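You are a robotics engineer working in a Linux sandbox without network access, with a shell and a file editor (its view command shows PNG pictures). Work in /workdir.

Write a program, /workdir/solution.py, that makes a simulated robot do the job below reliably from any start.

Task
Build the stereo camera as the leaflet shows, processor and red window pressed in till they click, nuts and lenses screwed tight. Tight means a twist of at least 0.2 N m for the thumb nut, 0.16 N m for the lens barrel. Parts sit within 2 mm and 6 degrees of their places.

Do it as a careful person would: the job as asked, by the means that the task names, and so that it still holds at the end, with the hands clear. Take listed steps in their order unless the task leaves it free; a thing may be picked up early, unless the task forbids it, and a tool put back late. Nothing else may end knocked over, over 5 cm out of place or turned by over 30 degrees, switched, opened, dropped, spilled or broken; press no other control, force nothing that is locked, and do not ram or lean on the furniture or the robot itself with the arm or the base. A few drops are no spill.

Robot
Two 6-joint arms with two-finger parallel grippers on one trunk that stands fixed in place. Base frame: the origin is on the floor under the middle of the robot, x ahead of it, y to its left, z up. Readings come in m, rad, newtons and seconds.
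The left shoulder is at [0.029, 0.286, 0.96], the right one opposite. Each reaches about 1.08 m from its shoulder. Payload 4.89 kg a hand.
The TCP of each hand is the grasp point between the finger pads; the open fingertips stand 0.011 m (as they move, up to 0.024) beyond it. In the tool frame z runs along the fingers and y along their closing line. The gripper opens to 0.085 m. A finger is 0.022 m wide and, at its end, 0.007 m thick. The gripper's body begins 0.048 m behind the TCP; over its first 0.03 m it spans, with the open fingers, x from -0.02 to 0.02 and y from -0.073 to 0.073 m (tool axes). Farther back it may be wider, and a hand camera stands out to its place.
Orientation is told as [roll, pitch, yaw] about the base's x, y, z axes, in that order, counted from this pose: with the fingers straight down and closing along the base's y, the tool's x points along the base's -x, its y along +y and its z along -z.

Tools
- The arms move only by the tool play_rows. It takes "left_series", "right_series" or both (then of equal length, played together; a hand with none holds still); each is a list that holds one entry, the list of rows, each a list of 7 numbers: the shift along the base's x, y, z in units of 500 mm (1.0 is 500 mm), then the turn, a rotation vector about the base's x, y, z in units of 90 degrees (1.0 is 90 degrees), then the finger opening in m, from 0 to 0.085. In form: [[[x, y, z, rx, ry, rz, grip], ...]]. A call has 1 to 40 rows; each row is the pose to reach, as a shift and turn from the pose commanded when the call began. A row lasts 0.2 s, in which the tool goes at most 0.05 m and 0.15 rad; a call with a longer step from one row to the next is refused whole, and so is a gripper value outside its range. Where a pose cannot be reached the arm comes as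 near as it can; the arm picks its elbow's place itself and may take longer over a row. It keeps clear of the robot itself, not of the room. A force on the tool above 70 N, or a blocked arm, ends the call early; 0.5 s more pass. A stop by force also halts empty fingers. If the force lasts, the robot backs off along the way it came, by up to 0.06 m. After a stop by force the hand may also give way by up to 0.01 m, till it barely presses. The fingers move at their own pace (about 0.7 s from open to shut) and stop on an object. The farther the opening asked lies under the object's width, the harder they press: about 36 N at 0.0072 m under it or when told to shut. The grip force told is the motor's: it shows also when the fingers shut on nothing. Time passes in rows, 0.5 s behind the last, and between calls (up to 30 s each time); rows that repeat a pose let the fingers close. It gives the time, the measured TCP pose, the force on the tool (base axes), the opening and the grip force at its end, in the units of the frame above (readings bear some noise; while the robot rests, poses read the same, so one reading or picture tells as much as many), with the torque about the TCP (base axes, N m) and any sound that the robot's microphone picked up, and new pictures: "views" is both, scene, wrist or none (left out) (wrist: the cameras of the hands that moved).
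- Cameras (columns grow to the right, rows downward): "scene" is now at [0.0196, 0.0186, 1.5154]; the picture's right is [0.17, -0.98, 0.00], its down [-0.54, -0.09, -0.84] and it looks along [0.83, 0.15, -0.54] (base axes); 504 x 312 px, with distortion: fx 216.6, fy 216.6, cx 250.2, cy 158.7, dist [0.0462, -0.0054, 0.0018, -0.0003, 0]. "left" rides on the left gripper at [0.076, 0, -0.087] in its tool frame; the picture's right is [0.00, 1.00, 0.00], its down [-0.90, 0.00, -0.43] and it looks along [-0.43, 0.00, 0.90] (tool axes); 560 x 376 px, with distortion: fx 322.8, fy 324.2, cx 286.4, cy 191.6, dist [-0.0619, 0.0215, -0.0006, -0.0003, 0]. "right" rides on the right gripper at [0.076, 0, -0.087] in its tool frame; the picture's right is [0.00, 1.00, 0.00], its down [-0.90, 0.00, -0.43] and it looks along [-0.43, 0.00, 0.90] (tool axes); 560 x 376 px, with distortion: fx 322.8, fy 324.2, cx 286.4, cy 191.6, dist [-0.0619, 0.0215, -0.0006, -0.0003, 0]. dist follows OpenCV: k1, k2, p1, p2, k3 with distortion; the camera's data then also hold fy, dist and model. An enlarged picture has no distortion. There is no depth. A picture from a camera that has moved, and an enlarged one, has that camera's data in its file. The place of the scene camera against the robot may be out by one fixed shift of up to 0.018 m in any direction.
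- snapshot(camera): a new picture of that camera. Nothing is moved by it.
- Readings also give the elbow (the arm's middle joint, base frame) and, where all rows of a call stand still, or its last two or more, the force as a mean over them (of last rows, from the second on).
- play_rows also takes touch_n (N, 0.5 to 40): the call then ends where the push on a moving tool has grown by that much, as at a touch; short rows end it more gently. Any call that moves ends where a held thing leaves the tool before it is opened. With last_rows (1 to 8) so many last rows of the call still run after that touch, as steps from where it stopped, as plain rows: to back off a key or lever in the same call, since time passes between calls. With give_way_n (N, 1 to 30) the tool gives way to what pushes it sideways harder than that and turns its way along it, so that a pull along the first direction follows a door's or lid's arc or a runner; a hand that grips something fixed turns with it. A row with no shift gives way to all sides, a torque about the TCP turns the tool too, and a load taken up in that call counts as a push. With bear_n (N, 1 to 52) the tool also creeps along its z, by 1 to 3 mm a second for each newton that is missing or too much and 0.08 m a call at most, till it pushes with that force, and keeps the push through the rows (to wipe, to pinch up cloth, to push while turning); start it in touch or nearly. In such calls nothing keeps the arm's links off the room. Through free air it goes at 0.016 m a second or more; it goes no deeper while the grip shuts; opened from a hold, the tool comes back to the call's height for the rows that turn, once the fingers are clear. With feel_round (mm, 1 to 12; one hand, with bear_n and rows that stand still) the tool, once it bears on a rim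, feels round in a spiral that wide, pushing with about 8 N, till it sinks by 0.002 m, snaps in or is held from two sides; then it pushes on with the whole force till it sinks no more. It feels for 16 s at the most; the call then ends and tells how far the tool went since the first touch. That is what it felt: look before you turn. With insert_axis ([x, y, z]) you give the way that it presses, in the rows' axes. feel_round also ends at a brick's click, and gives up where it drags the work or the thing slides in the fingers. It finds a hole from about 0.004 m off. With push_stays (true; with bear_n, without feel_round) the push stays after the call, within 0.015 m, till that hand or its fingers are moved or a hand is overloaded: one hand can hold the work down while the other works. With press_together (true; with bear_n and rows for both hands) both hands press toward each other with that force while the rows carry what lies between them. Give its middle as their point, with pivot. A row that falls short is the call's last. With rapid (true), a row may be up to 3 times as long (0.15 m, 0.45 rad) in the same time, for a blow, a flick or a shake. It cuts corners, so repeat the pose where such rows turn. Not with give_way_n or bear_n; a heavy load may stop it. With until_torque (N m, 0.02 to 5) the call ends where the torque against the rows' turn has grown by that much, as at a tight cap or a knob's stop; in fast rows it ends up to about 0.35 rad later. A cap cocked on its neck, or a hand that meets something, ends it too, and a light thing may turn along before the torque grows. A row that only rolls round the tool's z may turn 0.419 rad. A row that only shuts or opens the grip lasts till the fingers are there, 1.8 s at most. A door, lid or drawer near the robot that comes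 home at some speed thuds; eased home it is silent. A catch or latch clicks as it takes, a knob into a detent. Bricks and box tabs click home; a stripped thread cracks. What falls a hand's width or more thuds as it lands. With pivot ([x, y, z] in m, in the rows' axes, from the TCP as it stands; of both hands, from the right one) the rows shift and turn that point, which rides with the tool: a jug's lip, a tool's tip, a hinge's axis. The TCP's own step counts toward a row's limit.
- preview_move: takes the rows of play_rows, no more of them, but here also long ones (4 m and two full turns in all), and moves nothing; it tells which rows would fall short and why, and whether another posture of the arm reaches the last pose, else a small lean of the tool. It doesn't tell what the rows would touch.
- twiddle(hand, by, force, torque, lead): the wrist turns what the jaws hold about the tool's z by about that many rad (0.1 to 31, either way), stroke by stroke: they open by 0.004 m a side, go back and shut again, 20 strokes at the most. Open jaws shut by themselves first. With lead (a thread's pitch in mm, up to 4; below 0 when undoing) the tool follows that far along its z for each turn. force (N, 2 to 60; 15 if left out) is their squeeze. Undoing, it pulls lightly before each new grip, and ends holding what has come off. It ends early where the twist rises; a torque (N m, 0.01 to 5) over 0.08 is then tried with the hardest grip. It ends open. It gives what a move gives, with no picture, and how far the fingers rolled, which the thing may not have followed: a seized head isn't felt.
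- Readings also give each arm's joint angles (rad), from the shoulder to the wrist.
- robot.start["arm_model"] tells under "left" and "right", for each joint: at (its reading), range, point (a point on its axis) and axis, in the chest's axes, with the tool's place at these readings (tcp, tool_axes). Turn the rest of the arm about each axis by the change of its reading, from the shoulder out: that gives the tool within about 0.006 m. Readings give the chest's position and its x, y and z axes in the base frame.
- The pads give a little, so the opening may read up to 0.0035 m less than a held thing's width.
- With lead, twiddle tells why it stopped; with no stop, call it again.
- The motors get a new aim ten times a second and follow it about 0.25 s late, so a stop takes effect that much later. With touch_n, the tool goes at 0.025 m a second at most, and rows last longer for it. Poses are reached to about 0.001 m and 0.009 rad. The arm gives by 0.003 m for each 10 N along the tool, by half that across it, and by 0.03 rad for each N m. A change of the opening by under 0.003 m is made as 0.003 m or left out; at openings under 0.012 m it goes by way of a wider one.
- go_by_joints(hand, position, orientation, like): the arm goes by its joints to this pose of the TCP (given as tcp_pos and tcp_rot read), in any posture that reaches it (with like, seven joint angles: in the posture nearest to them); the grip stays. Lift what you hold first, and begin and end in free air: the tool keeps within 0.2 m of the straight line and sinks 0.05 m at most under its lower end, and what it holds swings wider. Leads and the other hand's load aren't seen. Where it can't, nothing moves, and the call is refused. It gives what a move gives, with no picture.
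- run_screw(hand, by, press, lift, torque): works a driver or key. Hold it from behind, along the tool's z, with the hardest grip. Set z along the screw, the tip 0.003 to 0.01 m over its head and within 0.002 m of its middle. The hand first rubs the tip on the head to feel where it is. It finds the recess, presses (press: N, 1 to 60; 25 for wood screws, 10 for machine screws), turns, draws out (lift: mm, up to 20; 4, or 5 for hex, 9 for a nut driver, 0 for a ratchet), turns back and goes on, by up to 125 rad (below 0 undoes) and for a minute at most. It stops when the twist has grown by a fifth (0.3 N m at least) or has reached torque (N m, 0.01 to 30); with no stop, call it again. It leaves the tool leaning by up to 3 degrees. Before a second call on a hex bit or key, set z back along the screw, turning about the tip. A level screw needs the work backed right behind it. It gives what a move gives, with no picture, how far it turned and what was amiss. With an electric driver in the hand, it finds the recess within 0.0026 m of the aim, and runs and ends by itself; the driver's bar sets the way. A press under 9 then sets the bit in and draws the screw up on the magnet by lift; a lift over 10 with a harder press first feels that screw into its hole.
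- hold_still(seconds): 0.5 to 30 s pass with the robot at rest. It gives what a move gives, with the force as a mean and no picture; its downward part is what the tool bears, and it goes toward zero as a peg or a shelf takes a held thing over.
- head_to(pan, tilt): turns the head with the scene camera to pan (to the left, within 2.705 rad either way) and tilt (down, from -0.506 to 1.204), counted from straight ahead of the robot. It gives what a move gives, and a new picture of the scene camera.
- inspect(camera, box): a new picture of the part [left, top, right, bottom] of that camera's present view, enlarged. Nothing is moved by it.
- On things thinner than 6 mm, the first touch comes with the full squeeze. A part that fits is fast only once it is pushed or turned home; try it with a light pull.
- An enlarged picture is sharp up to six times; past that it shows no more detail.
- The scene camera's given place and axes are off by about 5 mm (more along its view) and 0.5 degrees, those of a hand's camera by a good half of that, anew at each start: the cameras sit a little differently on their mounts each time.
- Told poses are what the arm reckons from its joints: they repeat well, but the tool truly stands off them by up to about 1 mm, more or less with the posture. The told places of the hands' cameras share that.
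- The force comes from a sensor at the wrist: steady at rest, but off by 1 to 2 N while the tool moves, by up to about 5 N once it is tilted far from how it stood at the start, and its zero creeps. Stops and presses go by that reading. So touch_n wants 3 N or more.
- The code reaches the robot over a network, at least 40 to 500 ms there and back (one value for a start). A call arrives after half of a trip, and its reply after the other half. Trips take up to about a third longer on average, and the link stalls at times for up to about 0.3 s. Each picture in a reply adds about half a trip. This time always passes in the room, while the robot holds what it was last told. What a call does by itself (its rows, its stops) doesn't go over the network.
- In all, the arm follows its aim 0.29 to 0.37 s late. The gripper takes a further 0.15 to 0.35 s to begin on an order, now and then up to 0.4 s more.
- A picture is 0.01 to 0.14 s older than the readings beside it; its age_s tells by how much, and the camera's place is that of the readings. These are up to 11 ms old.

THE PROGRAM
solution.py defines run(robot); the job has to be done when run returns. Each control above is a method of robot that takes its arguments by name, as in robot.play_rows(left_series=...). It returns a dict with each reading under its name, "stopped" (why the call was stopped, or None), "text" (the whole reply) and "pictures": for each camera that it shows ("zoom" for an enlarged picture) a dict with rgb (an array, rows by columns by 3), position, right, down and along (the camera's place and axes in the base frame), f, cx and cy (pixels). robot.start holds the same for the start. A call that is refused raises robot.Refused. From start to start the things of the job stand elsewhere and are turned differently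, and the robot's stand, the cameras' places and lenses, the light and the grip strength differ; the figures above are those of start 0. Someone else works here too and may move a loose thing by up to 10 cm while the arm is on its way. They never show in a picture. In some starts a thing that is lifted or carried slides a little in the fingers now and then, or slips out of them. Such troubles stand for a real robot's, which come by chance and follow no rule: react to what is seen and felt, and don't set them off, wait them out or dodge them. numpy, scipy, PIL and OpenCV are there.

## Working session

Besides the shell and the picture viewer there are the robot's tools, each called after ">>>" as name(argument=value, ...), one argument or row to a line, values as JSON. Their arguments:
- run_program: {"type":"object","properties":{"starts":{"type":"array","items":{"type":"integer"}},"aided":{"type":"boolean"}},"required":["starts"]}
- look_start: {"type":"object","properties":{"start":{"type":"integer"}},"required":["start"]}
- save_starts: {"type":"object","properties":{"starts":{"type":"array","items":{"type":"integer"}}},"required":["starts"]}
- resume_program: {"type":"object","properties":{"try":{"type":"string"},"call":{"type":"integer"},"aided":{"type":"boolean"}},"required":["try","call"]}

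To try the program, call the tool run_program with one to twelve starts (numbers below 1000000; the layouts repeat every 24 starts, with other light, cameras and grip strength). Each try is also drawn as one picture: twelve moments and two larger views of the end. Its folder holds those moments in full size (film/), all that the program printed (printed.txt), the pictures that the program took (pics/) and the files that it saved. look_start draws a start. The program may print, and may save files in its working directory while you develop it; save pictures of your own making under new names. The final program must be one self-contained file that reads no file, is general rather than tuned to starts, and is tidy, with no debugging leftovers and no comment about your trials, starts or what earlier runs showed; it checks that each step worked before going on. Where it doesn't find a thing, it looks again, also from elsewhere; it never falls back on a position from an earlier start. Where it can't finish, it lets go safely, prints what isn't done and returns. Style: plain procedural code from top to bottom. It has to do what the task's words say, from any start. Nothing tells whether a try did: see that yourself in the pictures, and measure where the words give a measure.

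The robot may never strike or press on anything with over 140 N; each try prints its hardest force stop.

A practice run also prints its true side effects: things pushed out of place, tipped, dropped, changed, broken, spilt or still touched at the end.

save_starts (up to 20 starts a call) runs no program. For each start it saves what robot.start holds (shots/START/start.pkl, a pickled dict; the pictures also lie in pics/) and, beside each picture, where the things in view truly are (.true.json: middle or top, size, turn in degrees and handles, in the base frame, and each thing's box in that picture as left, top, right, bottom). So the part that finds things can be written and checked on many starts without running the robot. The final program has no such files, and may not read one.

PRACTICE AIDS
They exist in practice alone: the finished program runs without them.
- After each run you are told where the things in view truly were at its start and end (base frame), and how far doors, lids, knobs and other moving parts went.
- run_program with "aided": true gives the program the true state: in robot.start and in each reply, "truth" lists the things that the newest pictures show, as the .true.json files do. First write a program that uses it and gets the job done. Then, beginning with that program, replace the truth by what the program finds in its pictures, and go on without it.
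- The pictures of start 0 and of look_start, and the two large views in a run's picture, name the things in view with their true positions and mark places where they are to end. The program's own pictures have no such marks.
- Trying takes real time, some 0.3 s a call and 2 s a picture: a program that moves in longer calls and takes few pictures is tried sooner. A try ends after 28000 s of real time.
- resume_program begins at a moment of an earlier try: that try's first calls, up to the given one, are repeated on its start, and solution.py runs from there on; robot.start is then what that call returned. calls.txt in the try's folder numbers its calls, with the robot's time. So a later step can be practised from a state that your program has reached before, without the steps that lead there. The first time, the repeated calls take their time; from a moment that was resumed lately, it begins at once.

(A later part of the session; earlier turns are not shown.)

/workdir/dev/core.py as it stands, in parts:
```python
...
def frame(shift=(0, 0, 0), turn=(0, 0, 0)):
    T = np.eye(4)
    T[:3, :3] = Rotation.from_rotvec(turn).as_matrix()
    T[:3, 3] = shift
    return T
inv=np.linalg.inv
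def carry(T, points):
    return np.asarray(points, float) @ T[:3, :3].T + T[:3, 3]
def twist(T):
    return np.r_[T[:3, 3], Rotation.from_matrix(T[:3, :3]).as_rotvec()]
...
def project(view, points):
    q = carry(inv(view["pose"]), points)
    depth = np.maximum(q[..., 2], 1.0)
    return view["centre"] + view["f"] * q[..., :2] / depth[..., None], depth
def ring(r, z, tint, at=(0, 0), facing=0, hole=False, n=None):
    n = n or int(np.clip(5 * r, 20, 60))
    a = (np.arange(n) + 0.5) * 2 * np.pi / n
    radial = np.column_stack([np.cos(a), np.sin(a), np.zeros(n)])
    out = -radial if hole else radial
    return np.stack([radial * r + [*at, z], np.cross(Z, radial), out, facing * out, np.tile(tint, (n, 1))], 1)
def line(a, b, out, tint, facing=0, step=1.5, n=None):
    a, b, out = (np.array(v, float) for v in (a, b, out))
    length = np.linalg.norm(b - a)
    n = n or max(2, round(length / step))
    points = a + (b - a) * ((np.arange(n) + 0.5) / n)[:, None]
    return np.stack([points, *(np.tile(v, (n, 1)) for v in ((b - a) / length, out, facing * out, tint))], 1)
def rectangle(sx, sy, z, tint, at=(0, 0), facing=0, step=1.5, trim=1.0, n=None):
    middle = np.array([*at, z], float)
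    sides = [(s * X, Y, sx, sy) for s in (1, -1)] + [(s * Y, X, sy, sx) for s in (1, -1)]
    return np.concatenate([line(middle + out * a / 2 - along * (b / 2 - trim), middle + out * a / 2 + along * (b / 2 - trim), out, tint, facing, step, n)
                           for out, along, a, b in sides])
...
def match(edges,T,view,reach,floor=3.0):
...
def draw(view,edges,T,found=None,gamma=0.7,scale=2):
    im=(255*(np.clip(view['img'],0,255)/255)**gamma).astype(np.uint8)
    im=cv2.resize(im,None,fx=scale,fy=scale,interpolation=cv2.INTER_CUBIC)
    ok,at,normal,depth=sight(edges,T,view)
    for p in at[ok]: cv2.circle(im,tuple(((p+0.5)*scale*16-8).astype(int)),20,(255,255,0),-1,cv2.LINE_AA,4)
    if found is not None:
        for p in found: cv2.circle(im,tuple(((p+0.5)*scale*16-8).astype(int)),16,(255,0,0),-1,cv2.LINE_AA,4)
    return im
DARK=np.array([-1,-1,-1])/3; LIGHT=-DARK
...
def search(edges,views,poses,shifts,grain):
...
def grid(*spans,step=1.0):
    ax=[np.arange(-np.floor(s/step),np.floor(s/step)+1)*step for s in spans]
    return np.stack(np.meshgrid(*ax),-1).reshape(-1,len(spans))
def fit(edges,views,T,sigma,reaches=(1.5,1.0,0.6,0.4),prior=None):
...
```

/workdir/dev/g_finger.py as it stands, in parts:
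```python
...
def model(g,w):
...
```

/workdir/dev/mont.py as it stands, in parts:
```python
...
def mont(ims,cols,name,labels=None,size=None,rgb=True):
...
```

```bash
cd /workdir; export OMP_NUM_THREADS=1 OPENBLAS_NUM_THREADS=1; cat > dev/g_fit.py <<'E'
import sys; sys.path.insert(0,'dev')
from core import *; from mont import mont
import pickle,time
from scipy.optimize import least_squares
np.set_printoptions(suppress=True,linewidth=200,precision=2)
RED=np.array([1.,-1,0]); GOLD=np.array([0.7,0.3,-1]); GREEN=np.array([-1.,1.5,-0.7]); PURPLE=np.array([0.4,-1.1,0.6]); BLUE=np.array([-1.,-0.2,1.1]); GREY=np.array([1.2,-1.4,0.5])
REDCH=np.array([1.,0,0]); GREENCH=np.array([0,1.,0])
M={}
M['cell']=(dict(r=9.,zt=13.2,rb=9.,zb=0.8,ri=6.8),lambda g:[ring(g['r'],g['zt'],RED,facing=-1,n=40),ring(g['rb'],g['zb'],RED,facing=1,n=40),ring(g['ri'],13.4,RED,hole=True,n=40)])
M['projector']=(dict(r=7.,zt=23,rb=7.,zb=1.,ri=4.),lambda g:[ring(g['r'],g['zt'],GOLD,facing=-1,n=40),ring(g['rb'],g['zb'],GOLD,facing=1,n=40),ring(g['ri'],24.1,GOLD,hole=True,n=40)])
M['window']=(dict(r=11.,zt=14.5,rb=11.,zb=4.,ri=7.),lambda g:[ring(g['r'],g['zt'],RED,facing=-1,n=40),ring(g['rb'],g['zb'],RED,facing=1,n=40),ring(g['ri'],16.1,RED,hole=True,n=40)])
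M['nut']=(dict(r=12.6,zt=14.5,ri=3.3,rn=12.8,zn=14.4),lambda g:[ring(g['r'],g['zt'],GREY,facing=-1,n=60),ring(g['rn'],g['zn'],GREY,facing=1,n=60),ring(g['ri'],15,LIGHT,hole=True,facing=-1,n=30),ring(g['ri'],14.6,LIGHT,hole=True,facing=1,n=30)])
M['barrel']=(dict(r=15.5,rb=16.,zb=6.,rw=15.6,z1=29.3,z2=30.5),lambda g:[ring(g['r'],32.7,DARK,facing=-1,n=60),ring(g['rb'],g['zb'],DARK,facing=1,n=60),ring(g['rw'],g['z1'],LIGHT,facing=1,n=60),ring(g['rw'],g['z2'],DARK,facing=1,n=60)])
M['board']=(dict(a=38.,b=38.,t=1.6,ab=38.,r=12.5,zt=14.,rb=12.5,hx=16.,hr=3.,chip=15.5,cs=4.),lambda g:[rectangle(g['a'],g['b'],1.6,GREEN,facing=-1,n=16),rectangle(g['ab'],g['ab'],0,GREEN,facing=1,n=16),
    ring(g['r'],g['zt'],-GREENCH,facing=-1,n=48),ring(g['rb'],1.6,-GREENCH,facing=1,n=48),ring(g['hr'],1.65,RED,(g['hx'],g['hx']),n=20),ring(g['hr'],1.65,RED,(-g['hx'],-g['hx']),n=20)])
def proc(g):
    e=[rectangle(g['a'],g['b'],1.6,PURPLE,facing=-1,n=12),rectangle(g['a'],g['b'],0,PURPLE,facing=1,n=12)]
    for k in range(-2,3):
        for s in (1,-1):
            e.append(line((k*g['p']+s*g['w'],-11,g['h']),(k*g['p']+s*g['w'],11,g['h']),s*X,REDCH,n=6) if abs(k+s)<3 else line((k*g['p']+s*g['w'],-11,g['h']),(k*g['p']+s*g['w'],11,g['h']),s*X,PURPLE,facing=-1,n=10))
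            e.append(line((k*g['p']-0.4,s*g['l'],g['h']),(k*g['p']+0.4,s*g['l'],g['h']),s*Y,PURPLE,facing=-1,n=2))
    return e
M['module']=(dict(a=22.,b=38.,p=3.6,w=0.8,h=18.6,l=13.),proc)
def cover(g):
    e=[]
    for x,r,ri in ((g['x1'],g['R'],g['Ri']),(-g['x1'],g['R'],g['Ri']),(g['x2'],g['r'],g['ri'])):
        e+=[ring(r,35,REDCH,(x,0),n=50),ring(ri,g['zi'],REDCH,(x,0),hole=True,facing=1,n=40),ring(ri+g['ch'],35,REDCH,(x,0),hole=True,facing=-1,n=40)]
    e+=[rectangle(g['L'],g['W'],g['H'],BLUE,facing=-1,n=20,trim=4),rectangle(g['Lb'],g['Wb'],0,BLUE,facing=1,n=20,trim=4)]
    for s in (1,-1):
        e+=[ring(g['hr'],g['eh'],np.array([0,0,1.]),(s*g['hx'],0),hole=True,n=24)]
        for z,fa in ((g['eh'],-1),(0,1)):
            e+=[line((s*g['eL'],-12,z),(s*g['eL'],12,z),s*X,BLUE,fa,n=10)]+[line((s*90,t*g['eW'],z),(s*125,t*g['eW'],z),t*Y,BLUE,fa,n=12) for t in (1,-1)]
    return e
M['cover']=(dict(x1=55.,x2=18.,R=16.5,Ri=12.5,r=11.,ri=7.3,zi=34.,ch=0.8,L=160.,W=53.,H=30.,Lb=161.,Wb=54.,hr=3.4,hx=113.,eh=4.,eL=127.,eW=14.),cover)
def plate(g):
    e=[rectangle(g['L'],g['W'],g['z'],GREY,n=60,trim=3),ring(g['sr'],g['sz'],LIGHT,(g['sx'],0),n=20),ring(g['sr'],g['sz'],LIGHT,(-g['sx'],0),n=20)]
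    for s in (1,-1): e+=[rectangle(30.27,30.27,11.1,np.array([-0.3,-0.9,1.0]),(s*55,0),-1,n=10,trim=3),rectangle(30.27,30.27,10,DARK,(s*55,0),1,n=10,trim=3)]
    return e
for name in sys.argv[1:]:
    G0,fn=M[name]; keys=list(G0); gv=np.array([G0[k] for k in keys]); model=lambda p:np.concatenate(fn(dict(zip(keys,p))))
    sets=pickle.load(open(f'dev/set_{name}.pkl','rb'))
    for s in sets:
        for v in s['views']: v['img']=v['img'].astype(np.float32)
    if name=='cover':
        s2=[]
        for i in range(0,12,4): s2.append(dict(sets[i],views=sum([s['views'] for s in sets[i:i+4]],[])))
        sets=s2
    E=model(gv); good=[]
    for s in sets:
        poses=[s['T']]+([s['T']@frame(turn=Z*np.pi/2)] if name=='board' else [])
        s['T0']=s['T']
        s['T']=search(E,s['views'][:1] if name!='cover' else s['views'][::5],poses,grid(3,3,0),1.0)
        s['T'],q,m=fit(E,s['views'],s['T'],[3,3,2,.005,.005,.03],(1.5,1,.7))
        print(name,s['st'],s['h'],round(q,2),round(m,3),twist(inv(s['T0'])@s['T']))
        if q>0.25: good.append(s)
    sets=good
    for reach in (1.2,0.8,0.6,0.4,0.3):
        E=model(gv)
        for s in sets: s['ms']=[match(E,s['T'],v,reach) for v in s['views']]
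        def fun(p):
            E=model(p); out=[]
            for s,x in zip(sets,p[len(keys):].reshape(-1,6)):
                T=s['T']@frame(x[:3],x[3:]/1000)
                for v,(idx,tg,nr,_) in zip(s['views'],s['ms']):
                    at,d=project(v,carry(T,E[idx,0])); out.append(np.sum((at-tg)*nr,1)*d/v['f'])
                out.append(np.r_[T[2,:2]*20,x*0.001])
            return np.concatenate(out+[(p[:len(keys)]-gv)*0.01])
        r=least_squares(fun,np.r_[gv,np.zeros(6*len(sets))],loss='soft_l1',f_scale=reach/8,max_nfev=6)
        gv=r.x[:len(keys)]
        for s,x in zip(sets,r.x[len(keys):].reshape(-1,6)): s['T']=s['T']@frame(x[:3],x[3:]/1000)
    print(name,np.median(abs(r.fun)).round(3),dict(zip(keys,gv.round(2).tolist())),'z0',np.array([s['T'][2,3] for s in sets]),flush=True)
    E=model(gv)
    picks=[(s,i) for s,i in zip(sets[:2],(0,1))] if name!='cover' else [(sets[0],i) for i in (0,5,11,16)]
    mont([draw(s['views'][i],E,s['T'],s['ms'][i][1]) for s,i in picks],2,'g_'+name,size=(840,564))
E
(python3 dev/g_fit.py cell projector window nut > /tmp/a.txt 2>&1 & python3 dev/g_fit.py barrel board module cover > /tmp/b.txt 2>&1; wait); cat /tmp/a.txt /tmp/b.txt
python3 -c "
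import cv2,numpy as np
cv2.imwrite('pics/m1.png',np.vstack([cv2.imread(f'pics/g_{n}.png') for n in ('cell','projector','window','nut')]))
cv2.imwrite('pics/m2.png',np.vstack([cv2.imread(f'pics/g_{n}.png') for n in ('barrel','board','module')]))"
```

```text
cell 0 left 0.8 0.114 [-0.21 -0.2  -0.7   0.02  0.01  0.05]
cell 0 right 0.78 0.109 [ 0.13  0.3  -1.09 -0.01 -0.01  0.06]
cell 5 left 0.87 0.089 [ 0.93  0.56  0.11 -0.01 -0.01  0.07]
cell 5 right 0.7 0.122 [ 0.5  -0.54 -0.79 -0.   -0.01 -0.08]
cell 6 right 0.79 0.114 [ 0.55 -0.07 -0.28  0.01 -0.01  0.07]
cell 4 left 0.77 0.095 [ 0.44  0.62 -0.73  0.01 -0.01 -0.06]
cell 4 right 0.77 0.112 [ 0.25  0.02  0.05 -0.01 -0.01  0.11]
cell 0.065 {'r': 9.06, 'zt': 12.75, 'rb': 8.96, 'zb': 0.56, 'ri': 6.55} z0 [739.58 739.48 740.44 739.8  740.12 739.52 740.5 ]
projector 0 right 0.84 0.081 [ 1.29  0.4  -1.03 -0.02 -0.    0.  ]
projector 5 right 0.92 0.076 [ 0.43  0.04 -0.09 -0.01 -0.01  0.05]
projector 6 right 0.94 0.061 [-0.29  0.12  0.47  0.01 -0.01  0.01]
projector 4 left 0.86 0.051 [-0.37  0.85 -0.87 -0.02  0.02  0.  ]
projector 0.059 {'r': 7.07, 'zt': 22.48, 'rb': 6.98, 'zb': 0.19, 'ri': 3.97} z0 [739.14 740.04 740.63 739.32]
window 0 right 1.0 0.047 [-0.14 -0.66 -0.95  0.    0.01  0.  ]
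window 5 right 1.01 0.033 [ 0.11  0.27 -0.47  0.   -0.01  0.02]
window 6 right 1.0 0.057 [ 0.62 -0.27 -0.06  0.   -0.01  0.  ]
window 4 right 1.0 0.043 [-0.3   0.1  -0.    0.01 -0.    0.  ]
window 0.04 {'r': 11.03, 'zt': 14.3, 'rb': 11.0, 'zb': 3.82, 'ri': 6.98} z0 [739.13 739.6  740.01 740.07]
nut 0 right 0.6 0.162 [-0.23  0.88 -1.3  -0.    0.   -0.  ]
nut 5 left 0.63 0.153 [ 0.51  0.22  0.04 -0.    0.    0.02]
nut 5 right 0.64 0.142 [ 0.47 -0.11 -0.93  0.   -0.    0.01]
nut 6 left 0.62 0.16 [ 0.48 -0.19 -0.47  0.    0.   -0.02]
nut 6 right 0.51 0.199 [-0.23  0.15 -0.09  0.    0.    0.01]
nut 4 left 0.66 0.153 [-0.51  0.65 -0.37 -0.    0.   -0.04]
nut 4 right 0.62 0.15 [ 0.37  0.94 -0.03 -0.   -0.   -0.  ]
nut 0.11 {'r': 12.24, 'zt': 15.18, 'ri': 3.49, 'rn': 12.82, 'zn': 14.8} z0 [738.73 740.03 738.92 739.43 739.84 739.58 739.9 ]
barrel 0 left 0.81 0.086 [ 0.18  0.69 -0.93  0.   -0.01  0.  ]
barrel 5 left 0.91 0.074 [-0.84 -0.64 -0.22 -0.01  0.    0.02]
barrel 5 right 0.88 0.07 [-0.28  0.5  -0.68  0.01 -0.01  0.04]
barrel 6 left 0.86 0.087 [ 0.38  0.27  0.08  0.01 -0.    0.03]
barrel 6 right 0.83 0.082 [ 0.1  -0.08 -0.13  0.01 -0.01 -0.  ]
barrel 4 left 0.72 0.128 [-0.05  0.82 -0.59 -0.01 -0.01  0.01]
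barrel 0.078 {'r': 15.4, 'rb': 15.96, 'zb': 6.01, 'rw': 15.73, 'z1': 28.95, 'z2': 30.45} z0 [739.31 739.97 739.48 740.18 739.94 739.56]
board 0 left 0.26 0.527 [-0.23 -0.07  0.33 -0.02 -0.   -0.  ]
board 0 right 0.35 0.309 [-0.12 -0.52 -1.17  0.02 -0.03  0.01]
board 5 left 0.26 0.558 [ 0.35  0.08 -0.42  0.01 -0.01  1.59]
board 6 left 0.26 0.477 [-0.2   0.51  0.49 -0.   -0.01 -0.  ]
board 6 right 0.26 0.522 [1.29 0.23 0.95 0.   0.01 0.01]
board 4 left 0.02 0.124 [-1.03  2.   -0.52 -0.    0.    1.58]
board 4 right 0.22 0.468 [-0.25  0.17 -0.1  -0.01  0.02 -0.  ]
board 0.077 {'a': 40.68, 'b': 40.68, 't': 1.6, 'ab': 40.85, 'r': 12.5, 'zt': 13.12, 'rb': 12.51, 'hx': 16.54, 'hr': 3.07, 'chip': 15.5, 'cs': 4.0} z0 [739.54 739.2  740.25 740.24 740.49]
module 0 left 0.8 0.06 [-0.82 -0.7  -1.09 -0.   -0.    0.01]
module 5 left 0.8 0.081 [ 0.32 -0.66 -0.12 -0.   -0.01  0.  ]
module 6 left 0.84 0.063 [ 0.76 -0.05  0.12 -0.   -0.   -0.  ]
module 4 left 0.84 0.079 [-0.57  0.01 -0.62 -0.   -0.    0.  ]
module 0.066 {'a': 22.37, 'b': 37.81, 'p': 3.57, 'w': 0.82, 'h': 18.15, 'l': 13.02} z0 [739.79 740.44 740.79 739.8 ]
cover 0 left 0.43 0.212 [ 0.28  0.15 -0.37  0.01  0.   -0.  ]
cover 0 right 0.41 0.223 [ 1.17  0.47 -0.62  0.01  0.   -0.01]
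cover 4 left 0.4 0.224 [ 0.21  0.39 -0.85 -0.02 -0.    0.01]
cover 0.119 {'x1': 54.98, 'x2': 18.11, 'R': 16.72, 'Ri': 12.67, 'r': 11.97, 'ri': 6.16, 'zi': 33.99, 'ch': 0.55, 'L': 160.2, 'W': 53.32, 'H': 28.29, 'Lb': 158.98, 'Wb': 52.12, 'hr': 3.53, 'hx': 113.08, 'eh': 4.74, 'eL': 126.95, 'eW': 13.78} z0 [739.33 739.04 738.98]
```

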